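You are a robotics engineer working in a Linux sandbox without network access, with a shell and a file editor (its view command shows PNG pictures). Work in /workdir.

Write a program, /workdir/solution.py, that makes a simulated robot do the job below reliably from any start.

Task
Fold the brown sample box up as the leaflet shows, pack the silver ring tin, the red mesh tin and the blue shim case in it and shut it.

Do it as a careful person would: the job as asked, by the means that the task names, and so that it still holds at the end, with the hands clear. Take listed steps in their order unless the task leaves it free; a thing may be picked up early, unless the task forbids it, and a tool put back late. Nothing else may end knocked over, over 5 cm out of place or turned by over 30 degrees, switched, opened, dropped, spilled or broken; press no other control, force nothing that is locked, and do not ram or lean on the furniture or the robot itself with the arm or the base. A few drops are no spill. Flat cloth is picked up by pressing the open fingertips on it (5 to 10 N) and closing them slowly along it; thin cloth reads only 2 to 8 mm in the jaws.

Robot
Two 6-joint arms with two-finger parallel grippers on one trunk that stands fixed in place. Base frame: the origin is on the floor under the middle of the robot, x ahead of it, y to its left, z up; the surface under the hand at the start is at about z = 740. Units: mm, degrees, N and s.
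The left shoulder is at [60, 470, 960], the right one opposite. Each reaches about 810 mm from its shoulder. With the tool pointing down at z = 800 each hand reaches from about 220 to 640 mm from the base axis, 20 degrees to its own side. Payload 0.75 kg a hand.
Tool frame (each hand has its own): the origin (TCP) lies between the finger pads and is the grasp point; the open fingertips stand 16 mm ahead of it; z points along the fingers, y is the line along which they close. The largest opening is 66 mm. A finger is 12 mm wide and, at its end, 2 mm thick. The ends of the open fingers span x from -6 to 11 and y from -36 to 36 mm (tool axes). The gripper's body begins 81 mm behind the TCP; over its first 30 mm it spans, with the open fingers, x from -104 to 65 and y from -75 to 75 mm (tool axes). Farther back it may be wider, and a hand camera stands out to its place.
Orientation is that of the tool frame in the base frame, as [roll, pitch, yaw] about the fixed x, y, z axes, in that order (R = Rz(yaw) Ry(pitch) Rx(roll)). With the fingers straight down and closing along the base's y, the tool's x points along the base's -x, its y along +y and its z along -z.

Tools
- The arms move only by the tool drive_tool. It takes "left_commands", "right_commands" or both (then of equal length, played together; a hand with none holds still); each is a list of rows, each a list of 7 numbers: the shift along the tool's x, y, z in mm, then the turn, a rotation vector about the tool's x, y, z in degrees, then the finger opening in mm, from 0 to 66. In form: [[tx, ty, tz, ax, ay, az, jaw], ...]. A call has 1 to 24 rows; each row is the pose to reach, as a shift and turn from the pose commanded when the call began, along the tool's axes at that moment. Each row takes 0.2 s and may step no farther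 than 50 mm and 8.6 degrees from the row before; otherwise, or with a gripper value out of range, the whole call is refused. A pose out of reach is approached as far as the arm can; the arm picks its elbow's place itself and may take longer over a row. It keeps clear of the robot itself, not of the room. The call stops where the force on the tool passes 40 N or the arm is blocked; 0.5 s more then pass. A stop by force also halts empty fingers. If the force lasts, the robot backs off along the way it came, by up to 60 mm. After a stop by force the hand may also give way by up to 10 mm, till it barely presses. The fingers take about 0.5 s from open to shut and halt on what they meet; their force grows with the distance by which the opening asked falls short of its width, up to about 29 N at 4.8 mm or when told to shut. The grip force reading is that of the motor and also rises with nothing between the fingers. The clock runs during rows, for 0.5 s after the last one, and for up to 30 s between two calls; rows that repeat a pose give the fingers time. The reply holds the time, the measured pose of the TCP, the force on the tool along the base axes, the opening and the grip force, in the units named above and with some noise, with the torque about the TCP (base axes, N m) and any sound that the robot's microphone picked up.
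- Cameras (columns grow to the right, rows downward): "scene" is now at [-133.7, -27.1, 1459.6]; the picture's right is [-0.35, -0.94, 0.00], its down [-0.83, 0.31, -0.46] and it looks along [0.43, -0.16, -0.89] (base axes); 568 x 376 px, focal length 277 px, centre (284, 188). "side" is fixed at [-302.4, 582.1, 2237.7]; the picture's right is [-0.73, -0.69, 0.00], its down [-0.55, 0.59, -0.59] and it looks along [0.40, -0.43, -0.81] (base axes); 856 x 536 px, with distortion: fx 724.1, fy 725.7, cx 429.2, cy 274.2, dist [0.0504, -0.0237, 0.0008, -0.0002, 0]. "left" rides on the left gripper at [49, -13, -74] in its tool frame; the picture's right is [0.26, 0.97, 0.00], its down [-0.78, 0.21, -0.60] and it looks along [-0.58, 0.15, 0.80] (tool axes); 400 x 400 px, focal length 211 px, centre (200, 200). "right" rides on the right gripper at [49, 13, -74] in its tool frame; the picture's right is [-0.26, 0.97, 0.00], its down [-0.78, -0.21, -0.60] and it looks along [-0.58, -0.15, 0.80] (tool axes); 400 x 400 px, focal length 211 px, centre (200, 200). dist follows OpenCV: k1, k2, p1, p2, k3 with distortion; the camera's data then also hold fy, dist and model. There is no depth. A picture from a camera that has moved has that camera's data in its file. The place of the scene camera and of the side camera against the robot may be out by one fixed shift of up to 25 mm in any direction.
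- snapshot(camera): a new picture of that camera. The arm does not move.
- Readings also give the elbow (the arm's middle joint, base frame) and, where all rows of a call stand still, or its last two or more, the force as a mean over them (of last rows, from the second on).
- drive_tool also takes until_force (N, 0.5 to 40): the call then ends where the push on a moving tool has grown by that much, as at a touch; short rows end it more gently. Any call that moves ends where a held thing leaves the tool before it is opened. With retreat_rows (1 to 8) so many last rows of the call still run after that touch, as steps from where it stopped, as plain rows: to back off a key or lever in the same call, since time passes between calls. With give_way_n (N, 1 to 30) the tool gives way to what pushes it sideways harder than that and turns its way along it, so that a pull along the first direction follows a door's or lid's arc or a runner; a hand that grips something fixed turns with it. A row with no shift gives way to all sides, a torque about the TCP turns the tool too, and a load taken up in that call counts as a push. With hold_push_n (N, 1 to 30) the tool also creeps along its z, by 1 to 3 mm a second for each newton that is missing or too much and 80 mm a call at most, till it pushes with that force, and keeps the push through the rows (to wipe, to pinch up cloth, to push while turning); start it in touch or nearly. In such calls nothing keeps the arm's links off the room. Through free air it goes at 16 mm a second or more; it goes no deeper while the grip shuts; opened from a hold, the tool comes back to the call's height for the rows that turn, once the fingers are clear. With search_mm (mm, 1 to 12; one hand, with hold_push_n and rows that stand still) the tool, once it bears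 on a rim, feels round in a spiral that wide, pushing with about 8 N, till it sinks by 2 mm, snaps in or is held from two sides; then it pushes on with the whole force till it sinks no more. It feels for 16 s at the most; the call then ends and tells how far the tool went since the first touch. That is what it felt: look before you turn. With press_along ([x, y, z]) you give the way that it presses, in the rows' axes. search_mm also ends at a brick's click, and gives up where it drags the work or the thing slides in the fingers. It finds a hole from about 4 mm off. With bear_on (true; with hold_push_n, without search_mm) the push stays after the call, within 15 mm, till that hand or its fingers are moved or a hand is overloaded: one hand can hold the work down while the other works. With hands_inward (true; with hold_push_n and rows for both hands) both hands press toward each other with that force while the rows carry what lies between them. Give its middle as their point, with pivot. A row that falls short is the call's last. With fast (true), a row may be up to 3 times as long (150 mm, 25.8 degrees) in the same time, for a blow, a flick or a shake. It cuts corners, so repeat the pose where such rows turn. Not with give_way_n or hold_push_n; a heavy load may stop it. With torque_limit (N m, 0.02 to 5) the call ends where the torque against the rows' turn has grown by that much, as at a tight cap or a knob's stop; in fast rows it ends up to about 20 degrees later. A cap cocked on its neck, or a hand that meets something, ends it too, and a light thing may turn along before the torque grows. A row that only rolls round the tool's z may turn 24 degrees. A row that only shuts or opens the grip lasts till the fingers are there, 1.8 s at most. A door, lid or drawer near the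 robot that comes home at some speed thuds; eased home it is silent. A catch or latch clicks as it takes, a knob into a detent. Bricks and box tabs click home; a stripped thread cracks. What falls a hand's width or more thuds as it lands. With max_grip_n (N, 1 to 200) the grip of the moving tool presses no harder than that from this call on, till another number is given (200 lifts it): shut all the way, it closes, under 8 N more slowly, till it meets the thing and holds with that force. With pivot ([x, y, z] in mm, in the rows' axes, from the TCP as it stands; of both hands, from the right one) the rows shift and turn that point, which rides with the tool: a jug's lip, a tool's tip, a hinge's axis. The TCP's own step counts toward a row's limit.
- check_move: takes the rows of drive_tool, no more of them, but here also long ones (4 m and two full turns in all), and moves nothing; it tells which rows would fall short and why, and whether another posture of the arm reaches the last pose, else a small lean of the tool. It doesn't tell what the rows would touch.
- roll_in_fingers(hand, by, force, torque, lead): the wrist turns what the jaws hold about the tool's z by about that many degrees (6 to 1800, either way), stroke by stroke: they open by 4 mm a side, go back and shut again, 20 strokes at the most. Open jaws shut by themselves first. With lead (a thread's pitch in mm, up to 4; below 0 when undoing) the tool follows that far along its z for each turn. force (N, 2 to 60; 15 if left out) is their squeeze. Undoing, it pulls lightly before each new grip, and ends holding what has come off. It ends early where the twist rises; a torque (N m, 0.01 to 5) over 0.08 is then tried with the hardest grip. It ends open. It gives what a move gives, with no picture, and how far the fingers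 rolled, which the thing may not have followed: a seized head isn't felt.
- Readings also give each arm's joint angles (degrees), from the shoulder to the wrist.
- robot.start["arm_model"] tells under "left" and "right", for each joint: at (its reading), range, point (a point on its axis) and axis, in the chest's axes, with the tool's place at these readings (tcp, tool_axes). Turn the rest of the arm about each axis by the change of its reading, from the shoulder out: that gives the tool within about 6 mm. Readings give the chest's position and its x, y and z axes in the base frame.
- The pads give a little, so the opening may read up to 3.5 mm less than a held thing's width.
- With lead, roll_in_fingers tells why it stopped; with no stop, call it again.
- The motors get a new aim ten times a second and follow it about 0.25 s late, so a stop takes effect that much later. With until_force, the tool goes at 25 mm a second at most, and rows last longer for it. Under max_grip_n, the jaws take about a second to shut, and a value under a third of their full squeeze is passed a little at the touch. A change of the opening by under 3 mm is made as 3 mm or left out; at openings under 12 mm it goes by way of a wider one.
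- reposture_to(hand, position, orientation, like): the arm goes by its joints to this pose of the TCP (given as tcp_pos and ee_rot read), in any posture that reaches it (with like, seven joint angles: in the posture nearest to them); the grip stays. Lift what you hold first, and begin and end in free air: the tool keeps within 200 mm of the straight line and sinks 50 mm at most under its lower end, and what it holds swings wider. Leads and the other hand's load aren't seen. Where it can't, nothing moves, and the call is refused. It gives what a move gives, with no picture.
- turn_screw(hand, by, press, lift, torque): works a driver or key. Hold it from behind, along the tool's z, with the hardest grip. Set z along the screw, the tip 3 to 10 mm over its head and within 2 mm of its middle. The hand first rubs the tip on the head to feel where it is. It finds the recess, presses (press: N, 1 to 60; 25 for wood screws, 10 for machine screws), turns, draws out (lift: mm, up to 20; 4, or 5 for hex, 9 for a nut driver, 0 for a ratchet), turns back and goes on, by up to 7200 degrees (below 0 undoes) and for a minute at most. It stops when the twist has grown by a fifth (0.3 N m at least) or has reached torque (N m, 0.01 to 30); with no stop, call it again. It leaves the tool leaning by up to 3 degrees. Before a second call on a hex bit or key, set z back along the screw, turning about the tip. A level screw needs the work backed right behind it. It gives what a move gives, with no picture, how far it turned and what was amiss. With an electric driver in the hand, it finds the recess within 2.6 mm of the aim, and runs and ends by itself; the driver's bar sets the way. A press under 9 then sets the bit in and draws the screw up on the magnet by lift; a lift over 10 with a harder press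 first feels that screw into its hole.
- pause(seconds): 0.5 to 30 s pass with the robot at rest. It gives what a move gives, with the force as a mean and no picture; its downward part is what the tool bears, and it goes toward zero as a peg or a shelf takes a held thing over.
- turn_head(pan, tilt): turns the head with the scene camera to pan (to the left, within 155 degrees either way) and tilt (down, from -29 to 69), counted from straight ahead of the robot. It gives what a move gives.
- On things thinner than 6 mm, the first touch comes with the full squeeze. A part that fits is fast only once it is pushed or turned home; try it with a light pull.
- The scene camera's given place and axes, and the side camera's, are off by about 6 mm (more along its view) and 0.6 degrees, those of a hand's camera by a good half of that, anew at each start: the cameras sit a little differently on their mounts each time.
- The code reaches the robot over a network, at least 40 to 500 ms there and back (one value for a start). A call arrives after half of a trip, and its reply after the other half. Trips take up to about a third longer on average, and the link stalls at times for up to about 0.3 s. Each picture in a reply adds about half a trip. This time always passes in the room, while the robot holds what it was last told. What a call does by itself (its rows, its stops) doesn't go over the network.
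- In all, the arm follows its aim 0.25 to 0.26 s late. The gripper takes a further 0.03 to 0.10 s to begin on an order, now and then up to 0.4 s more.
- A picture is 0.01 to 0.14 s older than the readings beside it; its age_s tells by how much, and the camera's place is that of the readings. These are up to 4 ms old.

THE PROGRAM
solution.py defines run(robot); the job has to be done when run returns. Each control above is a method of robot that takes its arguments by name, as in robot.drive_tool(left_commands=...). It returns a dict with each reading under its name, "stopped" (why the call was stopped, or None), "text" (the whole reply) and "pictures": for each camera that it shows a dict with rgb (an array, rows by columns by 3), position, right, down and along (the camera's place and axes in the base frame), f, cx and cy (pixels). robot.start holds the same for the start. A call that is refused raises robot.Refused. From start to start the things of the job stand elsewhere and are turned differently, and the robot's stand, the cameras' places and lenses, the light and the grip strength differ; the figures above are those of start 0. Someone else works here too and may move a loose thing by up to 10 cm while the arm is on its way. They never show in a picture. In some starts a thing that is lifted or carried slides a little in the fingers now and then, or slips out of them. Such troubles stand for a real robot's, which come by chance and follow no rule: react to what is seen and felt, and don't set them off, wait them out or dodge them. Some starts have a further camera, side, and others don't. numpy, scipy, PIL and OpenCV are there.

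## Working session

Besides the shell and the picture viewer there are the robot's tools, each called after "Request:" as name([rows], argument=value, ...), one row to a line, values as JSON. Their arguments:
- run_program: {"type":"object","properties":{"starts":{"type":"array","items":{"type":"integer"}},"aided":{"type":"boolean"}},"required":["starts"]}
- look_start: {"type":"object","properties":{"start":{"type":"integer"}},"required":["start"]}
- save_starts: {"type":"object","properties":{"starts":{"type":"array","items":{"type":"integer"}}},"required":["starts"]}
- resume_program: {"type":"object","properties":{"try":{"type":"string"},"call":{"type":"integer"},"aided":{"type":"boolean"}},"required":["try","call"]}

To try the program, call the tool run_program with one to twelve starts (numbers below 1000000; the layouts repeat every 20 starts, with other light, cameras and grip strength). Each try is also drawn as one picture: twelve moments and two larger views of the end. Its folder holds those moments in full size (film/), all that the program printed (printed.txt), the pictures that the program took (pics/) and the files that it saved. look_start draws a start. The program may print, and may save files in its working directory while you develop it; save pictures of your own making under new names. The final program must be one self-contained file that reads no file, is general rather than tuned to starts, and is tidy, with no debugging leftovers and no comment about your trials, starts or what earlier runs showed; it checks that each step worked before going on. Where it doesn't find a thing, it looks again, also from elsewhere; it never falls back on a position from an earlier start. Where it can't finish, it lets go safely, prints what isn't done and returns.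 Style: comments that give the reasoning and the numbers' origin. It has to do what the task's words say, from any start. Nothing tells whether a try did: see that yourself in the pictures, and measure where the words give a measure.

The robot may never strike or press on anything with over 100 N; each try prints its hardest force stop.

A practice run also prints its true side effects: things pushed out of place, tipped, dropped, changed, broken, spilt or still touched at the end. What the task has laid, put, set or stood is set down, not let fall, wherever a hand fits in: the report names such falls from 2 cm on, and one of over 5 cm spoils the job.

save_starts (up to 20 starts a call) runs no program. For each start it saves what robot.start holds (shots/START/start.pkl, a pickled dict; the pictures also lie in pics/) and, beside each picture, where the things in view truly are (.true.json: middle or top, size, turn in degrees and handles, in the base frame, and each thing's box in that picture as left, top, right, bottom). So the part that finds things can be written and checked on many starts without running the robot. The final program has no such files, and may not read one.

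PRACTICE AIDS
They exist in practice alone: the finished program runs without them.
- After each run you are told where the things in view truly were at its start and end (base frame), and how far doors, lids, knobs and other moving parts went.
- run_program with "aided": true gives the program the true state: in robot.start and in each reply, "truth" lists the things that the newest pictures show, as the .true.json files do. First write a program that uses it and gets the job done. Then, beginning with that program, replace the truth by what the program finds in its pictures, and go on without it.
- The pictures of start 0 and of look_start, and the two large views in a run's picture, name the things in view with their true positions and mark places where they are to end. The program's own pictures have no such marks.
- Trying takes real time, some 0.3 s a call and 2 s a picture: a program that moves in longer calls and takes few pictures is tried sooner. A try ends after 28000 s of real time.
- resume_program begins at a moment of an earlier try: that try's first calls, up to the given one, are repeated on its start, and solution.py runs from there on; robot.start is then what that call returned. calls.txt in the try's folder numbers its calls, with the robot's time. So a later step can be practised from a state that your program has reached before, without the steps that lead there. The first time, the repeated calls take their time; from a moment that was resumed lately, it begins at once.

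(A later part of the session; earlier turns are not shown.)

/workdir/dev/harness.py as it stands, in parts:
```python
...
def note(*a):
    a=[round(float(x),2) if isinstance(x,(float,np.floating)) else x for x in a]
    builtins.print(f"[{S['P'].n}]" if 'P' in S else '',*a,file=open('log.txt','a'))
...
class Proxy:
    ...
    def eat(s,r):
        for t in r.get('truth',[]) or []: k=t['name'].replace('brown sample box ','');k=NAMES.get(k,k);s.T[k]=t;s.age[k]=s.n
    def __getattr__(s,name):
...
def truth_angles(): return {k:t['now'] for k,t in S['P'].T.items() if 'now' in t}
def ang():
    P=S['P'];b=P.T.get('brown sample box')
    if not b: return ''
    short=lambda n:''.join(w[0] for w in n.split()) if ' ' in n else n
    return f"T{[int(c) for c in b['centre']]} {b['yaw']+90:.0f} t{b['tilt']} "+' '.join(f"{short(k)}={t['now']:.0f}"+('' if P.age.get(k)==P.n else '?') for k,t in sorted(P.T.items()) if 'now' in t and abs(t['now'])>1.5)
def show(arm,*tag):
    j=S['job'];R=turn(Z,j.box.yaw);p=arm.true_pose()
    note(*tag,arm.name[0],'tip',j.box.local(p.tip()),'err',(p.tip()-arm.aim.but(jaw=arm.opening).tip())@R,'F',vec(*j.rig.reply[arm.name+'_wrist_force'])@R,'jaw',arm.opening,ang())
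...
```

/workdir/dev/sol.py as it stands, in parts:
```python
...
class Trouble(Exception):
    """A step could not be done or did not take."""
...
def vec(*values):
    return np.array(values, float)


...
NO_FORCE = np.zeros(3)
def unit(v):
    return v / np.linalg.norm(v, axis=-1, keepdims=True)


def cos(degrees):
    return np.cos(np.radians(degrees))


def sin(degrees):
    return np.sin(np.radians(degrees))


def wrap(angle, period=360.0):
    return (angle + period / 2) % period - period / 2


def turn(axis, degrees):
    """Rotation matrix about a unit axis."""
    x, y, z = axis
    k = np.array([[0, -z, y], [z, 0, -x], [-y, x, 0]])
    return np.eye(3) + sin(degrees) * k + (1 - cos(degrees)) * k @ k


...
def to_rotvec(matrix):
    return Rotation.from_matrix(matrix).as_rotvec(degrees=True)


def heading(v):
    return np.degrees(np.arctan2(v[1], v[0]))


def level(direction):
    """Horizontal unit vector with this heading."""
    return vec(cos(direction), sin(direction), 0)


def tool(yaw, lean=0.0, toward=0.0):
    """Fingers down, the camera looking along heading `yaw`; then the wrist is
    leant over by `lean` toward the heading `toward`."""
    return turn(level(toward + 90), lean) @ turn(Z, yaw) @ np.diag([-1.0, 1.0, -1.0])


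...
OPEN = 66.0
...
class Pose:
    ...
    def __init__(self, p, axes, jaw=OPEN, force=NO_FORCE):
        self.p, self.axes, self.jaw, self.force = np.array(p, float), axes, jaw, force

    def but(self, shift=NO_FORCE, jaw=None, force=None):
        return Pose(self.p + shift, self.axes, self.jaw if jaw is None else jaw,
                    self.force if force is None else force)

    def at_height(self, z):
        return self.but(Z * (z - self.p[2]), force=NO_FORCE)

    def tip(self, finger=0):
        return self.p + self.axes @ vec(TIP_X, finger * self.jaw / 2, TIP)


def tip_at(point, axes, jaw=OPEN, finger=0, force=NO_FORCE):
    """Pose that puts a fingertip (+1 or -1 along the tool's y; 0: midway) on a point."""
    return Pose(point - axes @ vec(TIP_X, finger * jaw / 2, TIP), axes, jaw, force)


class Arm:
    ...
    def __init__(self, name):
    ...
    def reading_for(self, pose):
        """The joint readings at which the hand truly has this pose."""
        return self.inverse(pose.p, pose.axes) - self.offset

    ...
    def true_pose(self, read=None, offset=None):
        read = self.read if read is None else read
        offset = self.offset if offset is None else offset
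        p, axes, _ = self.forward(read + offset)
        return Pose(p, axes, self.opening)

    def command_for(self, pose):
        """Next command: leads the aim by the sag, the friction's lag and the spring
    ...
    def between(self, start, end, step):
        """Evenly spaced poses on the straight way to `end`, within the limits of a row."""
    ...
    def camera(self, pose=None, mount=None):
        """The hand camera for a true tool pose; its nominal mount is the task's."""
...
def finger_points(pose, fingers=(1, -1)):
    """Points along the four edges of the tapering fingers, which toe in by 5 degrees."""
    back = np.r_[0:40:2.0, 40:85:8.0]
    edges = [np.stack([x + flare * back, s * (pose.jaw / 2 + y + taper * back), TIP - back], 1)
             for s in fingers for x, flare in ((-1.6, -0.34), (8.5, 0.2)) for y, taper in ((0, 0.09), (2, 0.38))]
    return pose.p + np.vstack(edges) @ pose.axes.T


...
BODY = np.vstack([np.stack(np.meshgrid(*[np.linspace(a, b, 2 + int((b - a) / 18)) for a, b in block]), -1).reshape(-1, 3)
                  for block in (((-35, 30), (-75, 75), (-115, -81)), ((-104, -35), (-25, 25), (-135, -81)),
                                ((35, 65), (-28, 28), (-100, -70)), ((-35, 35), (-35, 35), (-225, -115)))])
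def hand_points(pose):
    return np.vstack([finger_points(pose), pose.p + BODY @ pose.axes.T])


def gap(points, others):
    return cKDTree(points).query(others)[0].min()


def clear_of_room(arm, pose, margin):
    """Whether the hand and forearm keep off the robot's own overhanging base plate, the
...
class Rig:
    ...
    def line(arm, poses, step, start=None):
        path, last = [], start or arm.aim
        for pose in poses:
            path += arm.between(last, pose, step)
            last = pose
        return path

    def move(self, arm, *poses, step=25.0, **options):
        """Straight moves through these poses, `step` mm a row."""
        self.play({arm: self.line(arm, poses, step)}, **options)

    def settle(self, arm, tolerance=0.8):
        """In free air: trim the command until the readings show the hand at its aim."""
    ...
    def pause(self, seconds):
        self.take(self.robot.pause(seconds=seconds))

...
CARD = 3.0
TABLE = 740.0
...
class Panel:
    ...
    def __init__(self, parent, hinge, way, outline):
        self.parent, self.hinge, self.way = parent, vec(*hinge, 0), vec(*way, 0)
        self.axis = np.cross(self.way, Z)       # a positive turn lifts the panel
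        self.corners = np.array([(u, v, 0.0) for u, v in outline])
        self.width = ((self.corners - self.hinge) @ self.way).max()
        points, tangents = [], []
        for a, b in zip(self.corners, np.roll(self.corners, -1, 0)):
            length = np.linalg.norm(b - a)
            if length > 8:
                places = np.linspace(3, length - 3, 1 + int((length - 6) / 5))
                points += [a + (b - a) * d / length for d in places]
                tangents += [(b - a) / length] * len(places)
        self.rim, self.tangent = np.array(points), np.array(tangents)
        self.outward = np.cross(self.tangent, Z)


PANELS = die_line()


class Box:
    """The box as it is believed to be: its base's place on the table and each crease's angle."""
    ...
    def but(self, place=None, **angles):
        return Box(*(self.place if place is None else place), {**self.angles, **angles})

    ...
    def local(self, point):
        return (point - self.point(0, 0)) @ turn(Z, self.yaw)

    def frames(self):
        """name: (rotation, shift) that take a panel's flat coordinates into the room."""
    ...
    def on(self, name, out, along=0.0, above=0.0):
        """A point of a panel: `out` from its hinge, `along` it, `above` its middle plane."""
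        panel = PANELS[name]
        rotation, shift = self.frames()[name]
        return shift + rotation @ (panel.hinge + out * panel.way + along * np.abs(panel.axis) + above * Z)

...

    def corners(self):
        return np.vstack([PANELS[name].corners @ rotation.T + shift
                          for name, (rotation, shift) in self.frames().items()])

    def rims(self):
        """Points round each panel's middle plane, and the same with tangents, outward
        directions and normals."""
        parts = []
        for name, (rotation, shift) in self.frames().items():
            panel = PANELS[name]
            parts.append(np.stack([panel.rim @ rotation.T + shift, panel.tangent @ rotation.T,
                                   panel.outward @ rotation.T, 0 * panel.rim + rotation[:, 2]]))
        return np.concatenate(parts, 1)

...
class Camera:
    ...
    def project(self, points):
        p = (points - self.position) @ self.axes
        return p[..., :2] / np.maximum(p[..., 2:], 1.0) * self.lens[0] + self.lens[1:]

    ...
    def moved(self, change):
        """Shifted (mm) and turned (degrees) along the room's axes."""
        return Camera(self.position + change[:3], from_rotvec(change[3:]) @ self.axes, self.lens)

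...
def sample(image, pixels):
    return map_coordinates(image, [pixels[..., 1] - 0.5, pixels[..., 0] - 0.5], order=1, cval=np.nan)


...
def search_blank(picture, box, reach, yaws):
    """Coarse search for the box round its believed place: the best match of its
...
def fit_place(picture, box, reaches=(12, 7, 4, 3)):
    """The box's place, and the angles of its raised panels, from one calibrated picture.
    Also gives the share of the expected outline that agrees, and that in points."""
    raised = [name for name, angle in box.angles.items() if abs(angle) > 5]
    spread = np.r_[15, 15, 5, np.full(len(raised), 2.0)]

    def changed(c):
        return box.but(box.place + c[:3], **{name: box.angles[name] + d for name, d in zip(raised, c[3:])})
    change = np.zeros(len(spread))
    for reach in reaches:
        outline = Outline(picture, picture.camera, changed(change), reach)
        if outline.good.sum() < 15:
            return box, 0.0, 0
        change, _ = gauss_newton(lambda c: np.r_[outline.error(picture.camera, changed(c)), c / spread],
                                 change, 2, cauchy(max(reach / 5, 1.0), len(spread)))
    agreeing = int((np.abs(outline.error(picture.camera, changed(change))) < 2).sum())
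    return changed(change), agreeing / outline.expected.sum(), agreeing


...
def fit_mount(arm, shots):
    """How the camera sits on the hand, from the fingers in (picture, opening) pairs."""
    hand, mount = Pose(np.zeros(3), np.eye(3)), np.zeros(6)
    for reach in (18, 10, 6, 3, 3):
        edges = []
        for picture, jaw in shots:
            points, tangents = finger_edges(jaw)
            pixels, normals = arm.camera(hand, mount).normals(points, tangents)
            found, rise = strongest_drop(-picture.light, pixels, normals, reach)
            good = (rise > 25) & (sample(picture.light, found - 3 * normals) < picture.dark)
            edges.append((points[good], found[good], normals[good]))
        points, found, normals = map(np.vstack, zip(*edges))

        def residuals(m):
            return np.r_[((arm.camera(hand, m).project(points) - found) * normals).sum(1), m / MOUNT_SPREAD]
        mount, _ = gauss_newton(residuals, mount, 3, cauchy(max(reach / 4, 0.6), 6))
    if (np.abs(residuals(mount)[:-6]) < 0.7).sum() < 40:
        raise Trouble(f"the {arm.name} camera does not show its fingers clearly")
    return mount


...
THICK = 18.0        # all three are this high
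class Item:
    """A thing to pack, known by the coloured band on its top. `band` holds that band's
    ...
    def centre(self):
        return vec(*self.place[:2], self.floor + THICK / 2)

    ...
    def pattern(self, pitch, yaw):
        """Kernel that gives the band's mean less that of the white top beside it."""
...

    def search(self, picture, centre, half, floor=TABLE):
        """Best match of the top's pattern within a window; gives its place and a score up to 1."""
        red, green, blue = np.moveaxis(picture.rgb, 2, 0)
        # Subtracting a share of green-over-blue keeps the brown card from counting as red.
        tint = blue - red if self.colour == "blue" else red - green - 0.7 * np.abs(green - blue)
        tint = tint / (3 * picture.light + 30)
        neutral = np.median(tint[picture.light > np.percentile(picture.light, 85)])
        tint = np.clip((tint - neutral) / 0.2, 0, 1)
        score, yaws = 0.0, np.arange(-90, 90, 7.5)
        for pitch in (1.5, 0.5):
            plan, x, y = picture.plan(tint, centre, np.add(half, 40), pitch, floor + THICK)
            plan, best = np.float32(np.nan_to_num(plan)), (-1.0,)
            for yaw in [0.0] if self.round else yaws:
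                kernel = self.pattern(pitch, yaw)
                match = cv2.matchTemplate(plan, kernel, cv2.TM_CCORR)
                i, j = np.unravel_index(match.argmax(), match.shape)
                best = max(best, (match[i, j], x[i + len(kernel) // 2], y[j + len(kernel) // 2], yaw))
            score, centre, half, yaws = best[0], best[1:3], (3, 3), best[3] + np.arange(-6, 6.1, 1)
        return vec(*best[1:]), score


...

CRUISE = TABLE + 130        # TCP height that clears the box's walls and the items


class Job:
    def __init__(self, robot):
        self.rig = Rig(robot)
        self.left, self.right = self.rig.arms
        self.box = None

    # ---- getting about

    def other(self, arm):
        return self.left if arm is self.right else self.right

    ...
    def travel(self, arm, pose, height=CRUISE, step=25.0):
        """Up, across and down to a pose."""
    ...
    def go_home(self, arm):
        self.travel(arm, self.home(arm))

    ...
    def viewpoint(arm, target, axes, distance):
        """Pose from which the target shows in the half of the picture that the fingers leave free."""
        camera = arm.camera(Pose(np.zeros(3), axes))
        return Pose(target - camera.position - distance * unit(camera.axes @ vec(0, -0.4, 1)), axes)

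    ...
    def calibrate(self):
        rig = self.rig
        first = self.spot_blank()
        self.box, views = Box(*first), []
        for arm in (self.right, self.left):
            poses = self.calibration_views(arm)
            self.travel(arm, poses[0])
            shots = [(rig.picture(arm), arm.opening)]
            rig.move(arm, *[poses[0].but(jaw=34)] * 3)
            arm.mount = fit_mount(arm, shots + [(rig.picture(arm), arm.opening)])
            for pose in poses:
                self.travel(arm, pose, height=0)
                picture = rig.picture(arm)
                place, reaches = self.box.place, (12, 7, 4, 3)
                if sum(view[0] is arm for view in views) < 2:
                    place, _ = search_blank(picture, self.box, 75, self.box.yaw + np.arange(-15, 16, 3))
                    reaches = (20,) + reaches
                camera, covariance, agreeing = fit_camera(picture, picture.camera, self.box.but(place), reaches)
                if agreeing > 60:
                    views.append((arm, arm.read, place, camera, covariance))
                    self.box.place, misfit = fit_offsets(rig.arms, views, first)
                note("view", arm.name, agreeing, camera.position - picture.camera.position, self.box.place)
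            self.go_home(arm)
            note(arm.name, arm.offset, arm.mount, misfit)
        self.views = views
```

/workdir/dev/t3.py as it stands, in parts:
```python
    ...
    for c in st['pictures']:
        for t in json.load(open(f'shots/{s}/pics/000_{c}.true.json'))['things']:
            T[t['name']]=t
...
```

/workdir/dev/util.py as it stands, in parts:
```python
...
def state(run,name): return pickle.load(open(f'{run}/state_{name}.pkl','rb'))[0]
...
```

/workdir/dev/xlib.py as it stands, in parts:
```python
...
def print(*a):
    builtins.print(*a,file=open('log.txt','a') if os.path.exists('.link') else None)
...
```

```bash
cd /workdir; python3 - <<'E'
p='src/50_items.py';s=open(p).read()
a=s.index('    def search(')
s=s[:a]+'''    def match(self, picture, tint, centre, half, pitch, yaws, floor):
        """Pattern match over a window of the plane of the item's top: the map of the
        best score, of the heading that gave it, and the map's x and y."""
        plan, x, y = picture.plan(tint, centre, np.add(half, 38), pitch, floor + THICK)
        yaws = np.zeros(1) if self.round else yaws
        scores = np.array([cv2.matchTemplate(np.float32(np.nan_to_num(plan)), self.pattern(pitch, yaw), cv2.TM_CCORR)
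                           for yaw in yaws])
        margin = int(38 / pitch)
        return scores.max(0), yaws[scores.argmax(0)], x[margin:-margin], y[margin:-margin]

    def all_round(self, picture, tint, place, floor):
        """Contrast of the band that two thirds of its way round reach (the ring tin's
        band has a gap); this tells one blue thing from the other."""
        ways = np.array([level(a) for a in range(0, 360, 10)])

        def round_at(size):
            reach = size if self.round else 1 / (np.abs(ways[:, :2]) / size).max(1, keepdims=True)
            points = (ways * reach) @ turn(Z, place[2]).T + vec(*place[:2], floor + THICK)
            return np.nan_to_num(sample(tint, picture.camera.project(points)))
        return np.percentile(round_at(np.mean(self.band, 0)) - round_at(np.subtract(self.band[0], 3.5)), 35)

    def search(self, picture, centre, half, floor=TABLE):
        """The item's place within a window, and a score: 0.2 and more is the item."""
        red, green, blue = np.moveaxis(picture.rgb, 2, 0)
        # Taking off a share of green-against-blue keeps the brown card from counting as red.
        tint = blue - red if self.colour == "blue" else red - green - 0.7 * np.abs(green - blue)
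        tint = tint / (3 * picture.light + 30)
        neutral = np.median(tint[picture.light >= np.percentile(picture.light, 85)])
        tint = np.clip((tint - neutral) / 0.2, 0, 1)
        coarse, yaws, x, y = self.match(picture, tint, centre, half, 1.5, np.arange(-90, 90, 7.5), floor)
        found = []
        for _ in range(4):
            i, j = np.unravel_index(coarse.argmax(), coarse.shape)
            fine, fine_yaws, fine_x, fine_y = self.match(picture, tint, (x[i], y[j]), (3, 3), 0.5,
                                                         yaws[i, j] + np.arange(-6, 6.1, 1), floor)
            k = np.unravel_index(fine.argmax(), fine.shape)
            place = vec(fine_x[k[0]], fine_y[k[1]], fine_yaws[k])
            found.append((place, self.all_round(picture, tint, place, floor)))
            coarse[np.hypot(x[:, None] - x[i], y[None, :] - y[j]) < 15] = -1
        return max(found, key=lambda f: f[1])


'''
open(p,'w').write(s)
p='src/30_box.py';s=open(p).read()
a=s.index('    def corners(self)');b=s.index('    def rims(')
s=s[:a]+'''    def points(self, raised=False):
        """Points over all panels, or only over what stands up from the table."""
        points = np.vstack([PANELS[name].grid @ rotation.T + shift
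                            for name, (rotation, shift) in self.frames().items()])
        return points[points[:, 2] > TABLE + 5] if raised else points

'''+s[b:]
s=s.replace('''        self.outward = np.cross(self.tangent, Z)
''','''        self.outward = np.cross(self.tangent, Z)
        low, high = self.corners.min(0), self.corners.max(0)
        inside = [(u, v, 0) for u in np.arange(low[0], high[0], 7) for v in np.arange(low[1], high[1], 7)
                  if cv2.pointPolygonTest(np.float32(outline), (u, v), False) > 0]
        self.grid = np.array([*inside, *self.rim, *self.corners])
''')
open(p,'w').write(s)
p='src/60_job.py';s=open(p).read()
s=s.replace('''        self.box = None
''','''        self.box = None
        self.ring = Item("silver ring tin", "blue", 54, 54, (15, 20))
        self.mesh = Item("red mesh tin", "red", 46, 46, (20, 23))
        self.case = Item("blue shim case", "blue", 40, 60, ((15.5, 25), (19.5, 29.5)))
        self.items = self.ring, self.mesh, self.case
''').replace('''        self.views = views


''','''
''').replace("np.abs(residuals","np.abs(residuals")
open(p,'w').write(s)
E
cat > src/62_items.py <<'E'
    # ---- finding, lifting and setting down the items

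    def nearer_arm(self, point):
        return self.left if point[1] > -60 else self.right

    def good_view(self, arm, target, distance):
        """A pose, as upright as the reach allows, that shows the target."""
        toward = heading(arm.shoulder - target)
        for more in (0, 40, 80):
            for lean in (0, 10, 20, 30, 40):
                for yaw in (80, 55, 30):
                    pose = self.viewpoint(arm, target, tool(-arm.side * yaw, lean, toward), distance + more)
                    if arm.spare(pose) > 4 and clear_of_room(arm, pose, 15):
                        return pose
        raise Trouble(f"the {arm.name} hand cannot look at {np.round(target[:2])}")

    def look_from(self, arm, target, distance):
        self.travel(arm, self.good_view(arm, target, distance))
        return self.rig.picture(arm)

    def survey(self, wanted):
        """Look over the bench from one place after another until the wanted items are found."""
        missing = set(wanted)
        for item in wanted:
            item.place = None
        stops = [(self.left, 350, 80), (self.right, 300, -340), (self.left, 500, 60), (self.left, 270, 130),
                 (self.left, 330, -40), (self.right, 400, -230), (self.right, 240, -440), (self.right, 290, -150)]
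        if missing == {self.mesh}:
            stops.sort(key=lambda stop: stop[0] is self.left)
        for arm, x, y in stops:
            picture = self.look_from(arm, vec(x, y, TABLE), 260)
            for item in list(missing):
                place, score = item.search(picture, (420, -150), (260, 400))
                note("survey", item.name, place, score)
                if score > 0.15:
                    item.place, item.floor = place, TABLE
                    missing.remove(item)
            self.go_home(arm)
            if not missing:
                return
        raise Trouble("not found: " + ", ".join(item.name for item in missing))

    def obstacles(self, but=None):
        return np.vstack([vec(0, 0, 0)[None], self.box.points(raised=True)]
                         + [item.points() for item in self.items if item is not but and item.place is not None])

    @staticmethod
    def grasp_pose(item, place, floor, yaw, lean, jaw):
        """The fingers straddle the item with their lowest corners 4 mm over its foot."""
        axes = tool(yaw, lean, yaw)
        pose = tip_at(vec(*place[:2], floor + 4 + 5 * abs(sin(lean))), axes, jaw)
        return pose.but(level(yaw) * -5 * sin(lean))

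    def grasps(self, arm, item, place, floor, lean, jaw):
        """(cost, yaw) of the ways to hold the item there that are in reach and keep clear."""
        obstacles, ways = cKDTree(self.obstacles(but=item)), []
        for yaw in range(-180, 180, 15) if item.round else (place[2] - 90, place[2] + 90):
            pose = self.grasp_pose(item, place, floor, yaw, lean, jaw)
            spare = min(arm.spare(pose), arm.spare(pose.but(55 * Z)))
            if spare > 2 and clear_of_room(arm, pose, 10):
                room = obstacles.query(hand_points(pose))[0].min()
                if room > 3:
                    roll = arm.reading_for(pose)[5]
                    ways.append((3 * max(0, 14 - room) + max(0, 12 - spare) + abs(roll) / 15, yaw, roll))
        return ways

    def plan_carry(self, arm, item, goal, floor):
        """Lean, yaw for taking and yaw for setting down; None if there is no way."""
        plans = [(abs(lean) / 2 + take[0] + put[0], lean, take[1], put[1])
                 for lean in range(-40, 21, 10)
                 for takes, puts in [(self.grasps(arm, item, item.place, item.floor, lean, min(item.width + 16, OPEN)),
                                      self.grasps(arm, item, goal, floor, lean, item.width + 7))]
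                 for take in takes for put in puts if abs(take[2] - put[2]) < 120]
        return min(plans)[1:] if plans else None

    def take(self, arm, item, goal, floor):
        """Grip the item; gives the lean and the yaw with which to set it down, or None if
        it was not where it had been seen."""
        rig = self.rig
        for _ in range(4):
            plan = self.plan_carry(arm, item, goal, floor)
            if plan is None:
                self.draw_near(arm, item)
            else:
                lean, yaw, put_yaw = plan
                pose = self.grasp_pose(item, item.place, item.floor, yaw, lean, OPEN)
                self.travel(arm, pose.but(48 * Z))
            # The last look comes from just above, as someone may have moved it meanwhile.
            place, score = item.search(rig.picture(arm), item.place[:2], (45, 45), item.floor)
            note("hover", item.name, plan, place - item.place, score)
            if score < 0.15:
                return None
            still = np.hypot(*(place - item.place)[:2]) < 12 and abs(wrap(place[2] - item.place[2], 180)) < 10
            if plan and still:
                yaw, item.place = yaw + wrap(place[2] - item.place[2], 180), place
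                break
            item.place = place
        else:
            return None
        pose = self.grasp_pose(item, item.place, item.floor, yaw, lean, min(item.width + 16, OPEN))
        rig.move(arm, pose.but(22 * Z), pose.but(20 * Z), step=10)
        rig.settle(arm, 1.2)
        rig.move(arm, pose, pose, step=6)
        show(arm, "at grasp")
        if arm.true_pose().p[2] > pose.p[2] + 6:
            return None
        rig.move(arm, *[pose.but(jaw=0)] * 2, max_grip_n=20)
        show(arm, "gripped")
        return (lean, put_yaw) if abs(arm.opening - item.width) < 5 else None

    def holds(self, arm, item):
        return abs(arm.opening - item.width) < 6

    def carry(self, arm, item, goal, floor, lean, yaw):
        """Carry the gripped item as low as the way allows and set it down."""
        rig, start = self.rig, arm.aim
        end = self.grasp_pose(item, goal, floor, yaw, lean, 0)
        obstacles = cKDTree(self.obstacles(but=item))
        load = (item.points() - start.p) @ start.axes
        for lift in (12, 28, 56, 75):
            height = start.p[2] - item.floor + TABLE + lift
            way = arm.between(start.at_height(height), end.at_height(height), 20)
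            if all(obstacles.query(np.vstack([hand_points(p.but(jaw=item.width)), p.p + load @ p.axes.T]))[0].min() > 7
                   for p in way):
                break
        rig.move(arm, start.at_height(height), step=10)
        rig.play({arm: way + way[-1:]})
        rig.settle(arm, 1.0)
        show(arm, "over goal", lift)
        rig.move(arm, end.but(4 * Z), end.but(force=-2 * Z), step=6)
        show(arm, "down")
        item.place, item.floor = vec(*goal), floor
        loose = end.but(jaw=item.width + 7)
        rig.move(arm, end.but(force=-1 * Z), end, loose, loose, loose, step=6)
        rig.move(arm, loose.but(18 * Z), loose.but(55 * Z), step=8)

    def shift_item(self, item, goal, floor, tolerance):
        """Bring an item to a place, and see that it is there."""
        rig = self.rig
        for _ in range(6):
            arm = self.nearer_arm(item.place)
            try:
                grip = self.take(arm, item, goal, floor)
                if grip:
                    self.carry(arm, item, goal, floor, *grip)
            except Stopped as stop:
                note("stopped", stop)
            self.travel(arm, arm.aim.but(jaw=OPEN).at_height(max(arm.aim.p[2], TABLE + 85)), height=TABLE + 85)
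            place, score = item.search(rig.picture(arm), item.place[:2], (60, 60), item.floor)
            note("after", item.name, place - goal, score)
            if score > 0.15:
                item.place = place
                if np.hypot(*(place - goal)[:2]) < tolerance:
                    return
            else:
                self.go_home(arm)
                self.survey([item])
        raise Trouble(f"the {item.name} could not be set in its place")

    def draw_near(self, arm, item):
        """Slide an item that is out of reach toward the shoulder, under a fingertip."""
        toward = heading(arm.shoulder - item.centre())
        top = vec(*item.place[:2], item.floor + THICK)
        pose = self.pressing_pose(arm, top, (20, 30, 40, 48))
        self.press(arm, pose, 5)
        self.rig.move(arm, arm.aim.but(70 * level(toward), force=2.5 * level(toward) - 5 * Z), step=8)
        self.lift_off(arm)
        item.place[:2] += 70 * level(toward)[:2]
        self.travel(arm, self.good_view(arm, item.centre(), 170))

    def clear_bench(self, station):
        """Set aside the items that lie where the box or the hands round it have to go."""
        for item, spots in ((self.ring, ((262, 150), (350, 150))), (self.case, ((352, 148), (262, 148))),
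                            (self.mesh, ((290, -370), (270, -440)))):
            swept = np.vstack([self.box.but(self.box.place + (station - self.box.place) * f).points()
                               for f in np.linspace(0.2, 1, 5)])
            x, y = item.place[:2]
            if gap(swept, item.points()) > 25 and (x < 375 or y < -270):
                continue
            others = self.obstacles(but=item)
            free = [spot for spot in spots if gap(others, item.points(vec(*spot, 0))) > 16]
            if not free:
                raise Trouble(f"there is no room to set the {item.name} aside")
            self.shift_item(item, vec(*free[0], 0), TABLE, 15)
        for arm in self.rig.arms:
            self.go_home(arm)

E
cat > src/64_hold.py <<'E'
    # ---- holding the box down, sliding it and looking at it

    @staticmethod
    def pressing_pose(arm, point, leans, also=()):
        """Shut fingers on a point, leaning toward their own shoulder. The rail lies along
        that direction, which leaves the most room for the other hand."""
        toward = heading(arm.shoulder - point)
        for lean in leans:
            axes = tool(toward - 90 * arm.side, lean, toward)
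            poses = [tip_at(p + 2 * sin(lean) * Z, axes, 0) for p in (point, *also)]
            if all(arm.spare(p) > 4 and arm.spare(p.but(60 * Z)) > 0 and clear_of_room(arm, p, 12) for p in poses):
                return poses[0]
        raise Trouble(f"the {arm.name} hand cannot reach {np.round(point[:2])}")

    def press(self, arm, pose, newtons):
        self.travel(arm, pose.but(10 * Z))
        self.rig.move(arm, pose, pose.but(force=-newtons * Z), step=4)

    def lift_off(self, *arms):
        self.rig.play({arm: self.rig.line(arm, [arm.aim.but(force=NO_FORCE), arm.aim.but(6 * Z, force=NO_FORCE)], 3)
                       + self.rig.line(arm, [arm.aim.but(60 * Z, force=NO_FORCE)], 20, arm.aim.but(6 * Z, force=NO_FORCE))
                       for arm in arms})

    def hold(self, arm, u, v, newtons=16):
        """Pin the box to the bench."""
        self.press(arm, self.pressing_pose(arm, self.box.point(u, v, CARD), (25, 32, 40)), newtons)

    def locate(self, picture):
        """Update the box's place from a picture; a wider search follows if it was moved."""
        box, share, count = fit_place(picture, self.box)
        if share < 0.6 or count < 30:
            place, _ = search_blank(picture, self.box, 130, self.box.yaw + np.arange(-45, 46, 3))
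            box, share, count = max((box, share, count), fit_place(picture, self.box.but(place)), key=lambda f: f[2])
        note("locate", box.place - self.box.place, box.place, share, count, ang())
        if share < 0.5 or count < 30:
            return False
        self.box = self.box.but(box.place)
        return True

    def find_box(self, arm, u=30.0, v=0.0, distance=250):
        for du, more in ((0, 0), (50, 50), (-60, 30)):
            if self.locate(self.look_from(arm, self.box.point(u + du, v), distance + more)):
                return
        raise Trouble("the box is not to be seen")

    def slide_grips(self, goal, left_spots, right_spots):
        """Two places far apart on the flat card that the hands reach before and after the slide."""
        for left_spot in left_spots:
            for right_spot in right_spots:
                try:
                    poses = [self.pressing_pose(arm, self.box.point(*spot, CARD), (15, 25, 35),
                                                [self.box.but(goal).point(*spot, CARD)])
                             for arm, spot in ((self.left, left_spot), (self.right, right_spot))]
                except Trouble:
                    continue
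                obstacles = self.obstacles()
                if gap(*map(hand_points, poses)) > 45 and all(gap(obstacles, hand_points(p)) > 8 for p in poses):
                    return (left_spot, right_spot), poses
        raise Trouble("the hands cannot reach the box to slide it")

    def slide(self, goal, left_spots, right_spots):
        """Slide the box under two fingertips, which grip the card better than the bench does."""
        for _ in range(4):
            way = goal - self.box.place
            if np.hypot(*way[:2]) < 12 and abs(way[2]) < 4:
                return
            spots, poses = self.slide_grips(goal, left_spots, right_spots)
            for arm in self.rig.arms:
                self.go_home(arm)
            for arm, pose in zip(self.rig.arms, poses):
                self.press(arm, pose, 5)
            shifts = [[self.box.but(self.box.place + way * f).point(*spot) - self.box.point(*spot)
                       for f in np.linspace(0, 1, 20)] for spot in spots]
            # The lead of 2 N is about what the bench's friction takes.
            self.rig.play({arm: [pose.but(d, force=2 * min(k / 2, 1) * unit(shift[-1]) - 5 * Z)
                                 for k, d in enumerate(shift)]
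                           for arm, pose, shift in zip(self.rig.arms, poses, shifts)})
            show(self.left, "slid"), show(self.right, "slid")
            self.lift_off(*self.rig.arms)
            self.box = self.box.but(goal)
            self.go_home(self.left)
            self.find_box(self.right)
        raise Trouble("the box could not be slid into reach")

    def to_first_station(self):
        self.slide(FOLDING_PLACE, ((-45, 70), (-20, 112), (30, 70), (45, 112)),
                   ((150, -55), (130, -70), (90, -110), (30, -112)))

E
cat > src/66_fold.py <<'E'
    # ---- folding

    def edge_finger(self, name, lean, sideways=0.0):
        """Tool axes for working on a panel with a level hinge, and which finger is the
        outer, lower one. `lean` tips the hand outward, `sideways` along the hinge."""
        arm = self.worker
        outward = heading(self.box.but(**{name: 0}).way(name))
        options = []
        for yaw in (outward - 90, outward + 90):
            axes = turn(level(outward), sideways) @ tool(yaw, lean, outward)
            roll = arm.reading_for(tip_at(self.box.on(name, 30), axes))[5]
            options.append((abs(roll), axes, int(np.sign(axes[:, 1] @ level(outward)))))
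        return min(options, key=lambda option: option[0])[1:]

    def kink(self, arm, name, along, axes, finger, jaw, radius=None):
        """Start a fold on flat card. No fingertip fits under it, so one is stood on the
        bench, pressed against the cut edge and lifted: friction takes the edge up."""
        rig, flat = self.rig, self.box.but(**{name: 0})
        width = PANELS[name].width if name != "inner" else 40.3
        radius = radius or width
        outward = flat.way(name)
        edge = flat.on(name, width, along, -CARD / 2)
        beside = tip_at(edge + 3.5 * outward, axes, jaw, finger)
        self.travel(arm, beside.but(9 * Z), height=TABLE + 100)
        rig.settle(arm)
        rig.move(arm, beside.but(-3 * Z), step=3)
        bench = arm.true_pose().tip(finger)[2]
        note("bench", bench - TABLE, flat.local(arm.true_pose().tip(finger)))
        pivot = edge - radius * outward + (bench - TABLE) * Z
        path = [tip_at(pivot + radius * outward, axes, jaw, finger, -4 * outward * f) for f in (0.3, 0.6, 1, 1)]
        for angle in (2, 4, 6, 9, 12, 16, 20, 25, 30, 35, 40, 45, 50):
            path.append(tip_at(pivot + radius * (cos(angle) * outward + sin(angle) * Z), axes, jaw, finger,
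                               -4 * (cos(angle - 10) * outward + sin(angle - 10) * Z)))
        rig.play({arm: path})
        show(arm, "kinked")
        rig.pause(3)
        rig.move(arm, arm.aim.but(10 * unit(outward + Z), force=NO_FORCE), arm.aim.but(22 * outward + 5 * Z, force=NO_FORCE), step=6)
        show(arm, "let go")

    def behind(self, name, angle, along, axes, finger, jaw, overlap=12.0, newtons=0.0):
        """Pose in which the outer finger bears on the panel at this angle, `overlap` short
        of its edge: with its face on the edge at first, later with its tip on the card."""
        box = self.box.but(**{name: angle})
        outward = self.box.but(**{name: 0}).way(name)
        slope = 85 - np.degrees(np.arcsin(-axes[:, 2] @ outward))
        steep = self.box.but(**{name: max(angle, slope)})
        point = box.on(name, PANELS[name].width, along, -CARD / 2) - overlap * steep.way(name)
        point[2] = max(point[2], TABLE + 4 + 5 * abs(axes[2, 0]))
        return tip_at(point, axes, jaw, finger, newtons * box.normal(name))

    def fold_over(self, arm, name, along, axes, finger, jaw, angle):
        """Take a started fold on to an angle, and hold it there while the crease sets."""
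        rig, start = self.rig, self.box.angles[name]
        first = self.behind(name, start, along, axes, finger, jaw)
        outward = self.box.but(**{name: 0}).way(name)
        self.travel(arm, first.but(12 * outward + 3 * Z), height=TABLE + 100, step=12)
        angles = np.linspace(start, angle, 2 + int((angle - start) / 7))
        path = [self.behind(name, a, along, axes, finger, jaw, newtons=2.4 * (a - start) / (angle - start)) for a in angles]
        rig.play({arm: rig.line(arm, [first], 5) + path + path[-1:]})
        show(arm, "folded", angle)
        rig.pause(SETTING_TIME)
        show(arm, "held")
        back = [self.behind(name, a, along, axes, finger, jaw) for a in np.arange(angle, 0.5 * angle - 5, -10)]
        rig.play({arm: back + rig.line(arm, [back[-1].but(10 * outward + 30 * Z)], 12, back[-1])})
        show(arm, "released")

    def measure(self, arm, names, u, v, distance=190):
        """Look at the box and update its place and the angles of these panels."""
        picture = self.look_from(arm, self.box.point(u, v, 20), distance)
        true = truth_angles()
        self.box = self.box.but(**{name: true[name] for name in names})
        self.locate(picture)

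    def raise_side(self, arm):
        name, s = f"{arm.name} side", arm.side
        self.worker = arm
        axes, finger = self.edge_finger(name, 30)
        self.measure(arm, [name], 0, 110 * s)
        for _ in range(3):
            self.kink(arm, name, 0, axes, finger, 28)
            self.measure(arm, [name], 0, 110 * s)
            if self.box.angles[name] > 12:
                break
        else:
            raise Trouble(f"the {name} did not come up")
        self.fold_over(arm, name, 0, axes, finger, 28, 138)
        self.measure(arm, [name, f"{arm.name} front ear", f"{arm.name} back ear"], 0, 90 * s)

    def against_ear(self, name, angle, axes, newtons=0.0):
        """Shut fingers as a peg against the outside of an ear at this angle."""
        box = self.box.but(**{name: angle})
        normal, contact = box.normal(name), box.on(name, 33, 0, -CARD / 2)
        pose = tip_at(contact, axes, 0, force=newtons * normal)
        points = finger_points(pose)
        low = points[points[:, 2] < box.on(name, 33, 19 * np.sign(PANELS[name].hinge[1]))[2]]
        touching = low[((low - contact) @ normal).argmax()]
        shift = contact - touching
        return pose.but(shift - shift[2] * Z)

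    def fold_ear(self, arm, name, angle):
        rig, start = self.rig, self.box.angles[name]
        toward = heading(arm.shoulder - self.box.on(name, 0))
        angles = np.linspace(start - 22, angle, 2 + int((angle - start + 22) / 9))
        for lean in (10, 16, 22, 28):
            axes = tool(toward - 90 * arm.side, lean, toward)
            path = [self.against_ear(name, a, axes, 0.7 * max(a - start, 0) / (angle - start)) for a in angles]
            if min(map(arm.spare, path)) > 5:
                break
        self.travel(arm, path[0], height=TABLE + 85, step=12)
        rig.play({arm: path + path[-1:]})
        show(arm, "ear folded", lean, angle)
        rig.pause(SETTING_TIME)
        back = [self.against_ear(name, a, axes) for a in np.arange(angle, 0.5 * angle, -12)]
        rig.play({arm: back + rig.line(arm, [back[-1].but(40 * Z)], 12, back[-1])})
        show(arm, "ear released")

    def sides(self):
        for arm in (self.right, self.left):
            holder = self.other(arm)
            self.go_home(arm)
            self.hold(holder, 0, -25 * arm.side)
            self.raise_side(arm)
            self.lift_off(holder)

    def ears(self):
        for arm in (self.left, self.right):
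            holder = self.other(arm)
            self.go_home(arm)
            self.hold(holder, 0, -25 * arm.side, 10)
            for end, u in (("back", 66), ("front", -66)):
                name = f"{arm.name} {end} ear"
                self.measure(arm, [name, f"{arm.name} side"], u, 80 * arm.side)
                self.fold_ear(arm, name, 138)
                self.measure(arm, [name, f"{arm.name} side"], u, 80 * arm.side)
            self.lift_off(holder)

E
python3 - <<'E'
p='/workdir/src/60_job.py';s=open(p).read()
s=s.replace('''clears the box's walls and the items
''','''clears the box's walls and the items
FOLDING_PLACE = vec(415, -50, 0)
SETTING_TIME = 9
''')
open(p,'w').write(s)
E
cat > dev/dry.py <<'E'
"""dry run with ideal kinematics: reach and clearances"""
from util import *
import harness
sol.note=lambda *a:None;sol.show=lambda *a:None;sol.ang=lambda:''
LOG={}
def where():
    f=sys._getframe(2);n=[]
    while f:
        if f.f_code.co_filename.endswith('sol.py') and f.f_code.co_name not in('move','play','<dictcomp>'): n.append(f.f_code.co_name+(':'+f.f_locals['name'] if isinstance(f.f_locals.get('name'),str) and f.f_code.co_name not in('measure',) else ''))
        f=f.f_back
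    return '>'.join(n[::-1][1:][:3])
def make(j):
    rig=j.rig
    def play(paths,**o):
        w=where();ob=cKDTree(j.obstacles())
        for k in range(max(map(len,paths.values()))):
            for arm,p in paths.items():
                new=p[min(k,len(p)-1)];a,b=arm.commanded;arm.aim=new;c,d=arm.commanded=arm.command_for(new)
                if np.linalg.norm(c-a)>50 or np.linalg.norm(to_rotvec(b.T@d))>8.6: print('STEP',w,np.linalg.norm(c-a),np.linalg.norm(to_rotvec(b.T@d)))
                arm.read=arm.joints;arm.opening=new.jaw
            H=[hand_points(a.aim) for a in rig.arms];hh=gap(*H)
            for arm in paths:
                body=arm.aim.p+BODY@arm.aim.axes.T
                room=max([m for m in(-20,-10,0,10,20,30) if clear_of_room(arm,arm.aim,m)]+[-99])
                v=vec(arm.spare(arm.aim),hh,ob.query(body)[0].min(),body[:,2].min()-TABLE,room);key=w+' '+arm.name[0]
                LOG[key]=np.minimum(LOG.get(key,v),v)
    rig.play=play;rig.pause=lambda s:None;rig.picture=lambda a:None;j.locate=lambda p:True
def report(all=False):
    print('spare, hand-hand, body-things, body-table, room')
    for k,v in LOG.items():
        if all or v[0]<3 or v[1]<30 or v[2]<18 or v[3]<25 or v[4]<10: print(k.ljust(70),v.round())
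    LOG.clear()
def fresh(run='runs/013_start0'):
    j=state(run,'calibrate');k=Job.__new__(Job);rig=j.rig
    sol.Rig=lambda r:rig;k.__init__(None);k.box=j.box;make(k);return k
E
./build.sh; cat > dev/t7.py <<'E'
from dry import *
j=fresh();j.box=Box(*FOLDING_PLACE)
seq=iter([0,20,82,0,20,82])
def measure(arm,names,u,v,distance=190):
    j.look_from(arm,j.box.point(u,v,20),distance)
    n=names[0]
    if 'side' in n: j.box.angles[n]=next(seq)
    else: j.box.angles[n]=85 if n in seen else 0;seen.add(n)
seen=set();j.measure=measure
j.sides();j.ears();report()
for s in range(20):
    T={t['name']:t for c in('scene','left','right') for t in json.load(open(f'shots/{s}/pics/000_{c}.true.json'))['things']}
    b=T['brown sample box'];j.box=Box(*b['centre'][:2],b['yaw']+90)
    for it in j.items: it.place=vec(*T[it.name]['centre'][:2],T[it.name]['yaw']+90 if not it.round else 0)
    out=[]
    def shift(item,goal,floor,tol): out.append((item.name[:3],goal[:2].tolist(),j.plan_carry(j.nearer_arm(item.place),item,goal,floor)));item.place=goal
    j.shift_item=shift
    try: j.clear_bench(FOLDING_PLACE);j.to_first_station()
    except Trouble as e: out.append(e)
    print(s,str(out).replace('np.float64',''))
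report()
E
python3 dev/t7.py
```

```text
spare, hand-hand, body-things, body-table, room
go_home>travel r                                                       [ 24.   1.  94. 137.  30.]
raise_side:right side>look_from>travel r                               [ 34.  51. 141. 113. -10.]
raise_side:right side>kink:right side>travel r                         [ 30.  56. 922.  63. -10.]
raise_side:right side>kink:right side r                                [ 29.  86. 911.  51. -10.]
raise_side:right side>fold_over:right side>travel r                    [ 30.  56.  82.  61. -10.]
raise_side:right side>fold_over:right side r                           [29. 37. 72. 58.  0.]
lift_off l                                                             [17.  6. 20. 60. 30.]
go_home>travel l                                                       [ 20.   1. 159. 137.  30.]
lift_off r                                                             [13.  4. 18. 60. 30.]
look_from>travel l                                                     [ 13.  19. 111. 153.  30.]
fold_ear:left back ear l                                               [ 9.  7. 45. 83. 30.]
fold_ear:left front ear>travel l                                       [ 28.  21.  69. 101.  30.]
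fold_ear:left front ear l                                              [ 20.   5.  69. 101.  30.]
look_from>travel r                                                     [ 21.  20. 130. 171.  30.]
fold_ear:right back ear r                                              [ 17.   5.  58. 101.  20.]
fold_ear:right front ear>travel r                                      [ 23.  23.  69. 101.  30.]
fold_ear:right front ear r                                             [ 23.   5.  69. 101.  30.]
0 [('sil', [262.0, 150.0], (0, -60, -45)), ('blu', [352.0, 148.0], (0, (-66.0), (-90.0)))]
1 [('sil', [262.0, 150.0], (0, -60, -45)), ('blu', [352.0, 148.0], (0, (-68.0), (-90.0)))]
2 [('sil', [262.0, 150.0], (20, -15, -60)), ('blu', [352.0, 148.0], (0, (-58.0), (-90.0))), Trouble('the hands cannot reach the box to slide it')]
3 [('sil', [262.0, 150.0], (10, -15, -60)), ('blu', [352.0, 148.0], (-20, (-89.0), (-90.0)))]
4 [('sil', [262.0, 150.0], (0, -60, -45)), ('blu', [352.0, 148.0], (0, (-75.0), (-90.0))), Trouble('the hands cannot reach the box to slide it')]
5 [('sil', [262.0, 150.0], (0, -60, -45)), ('blu', [352.0, 148.0], (0, (-54.0), (-90.0))), Trouble('the hands cannot reach the box to slide it')]
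6 [('sil', [262.0, 150.0], (0, -60, -45)), ('blu', [352.0, 148.0], (0, (-91.0), (-90.0)))]
7 [('sil', [262.0, 150.0], (0, -60, -45)), ('blu', [352.0, 148.0], (-10, (-96.0), (-90.0))), Trouble('the hands cannot reach the box to slide it')]
8 [('sil', [262.0, 150.0], (0, -60, -45)), ('blu', [352.0, 148.0], None), Trouble('the hands cannot reach the box to slide it')]
9 [('sil', [262.0, 150.0], (0, -60, -45)), ('blu', [352.0, 148.0], (0, (-104.0), (-90.0))), Trouble('the hands cannot reach the box to slide it')]
10 [('sil', [262.0, 150.0], (10, -30, -60)), ('blu', [352.0, 148.0], (0, (-67.0), (-90.0)))]
11 [('blu', [352.0, 148.0], (0, (-47.0), (-90.0)))]
12 [('sil', [262.0, 150.0], (10, -30, -60)), ('blu', [352.0, 148.0], (-20, (-115.0), (-90.0))), Trouble('the hands cannot reach the box to slide it')]
13 [('sil', [262.0, 150.0], (0, -60, -45)), ('blu', [352.0, 148.0], (0, (-101.0), (-90.0))), Trouble('the hands cannot reach the box to slide it')]
14 [('blu', [262.0, 148.0], None), Trouble('the hands cannot reach the box to slide it')]
15 [('sil', [262.0, 150.0], (0, -60, -45)), ('blu', [352.0, 148.0], (-20, (-83.0), (-90.0))), Trouble('the hands cannot reach the box to slide it')]
16 [('sil', [262.0, 150.0], (0, -60, -45)), ('blu', [352.0, 148.0], (0, (-56.0), (-90.0))), Trouble('the hands cannot reach the box to slide it')]
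17 [('sil', [262.0, 150.0], (0, -60, -45)), ('blu', [352.0, 148.0], (-20, (-63.0), (-90.0)))]
18 [('sil', [262.0, 150.0], (0, -60, -45)), ('blu', [352.0, 148.0], (0, (-94.0), (-90.0)))]
19 [('sil', [262.0, 150.0], (0, -60, -45)), ('blu', [352.0, 148.0], None), Trouble('the hands cannot reach the box to slide it')]
spare, hand-hand, body-things, body-table, room
go_home>travel l                                                       [ 25.   1. 124. 137.  30.]
slide>press>travel r                                                   [ 9. 47. 75. 88.  0.]
slide r                                                                [  7.  47.  66.  78. -10.]
```

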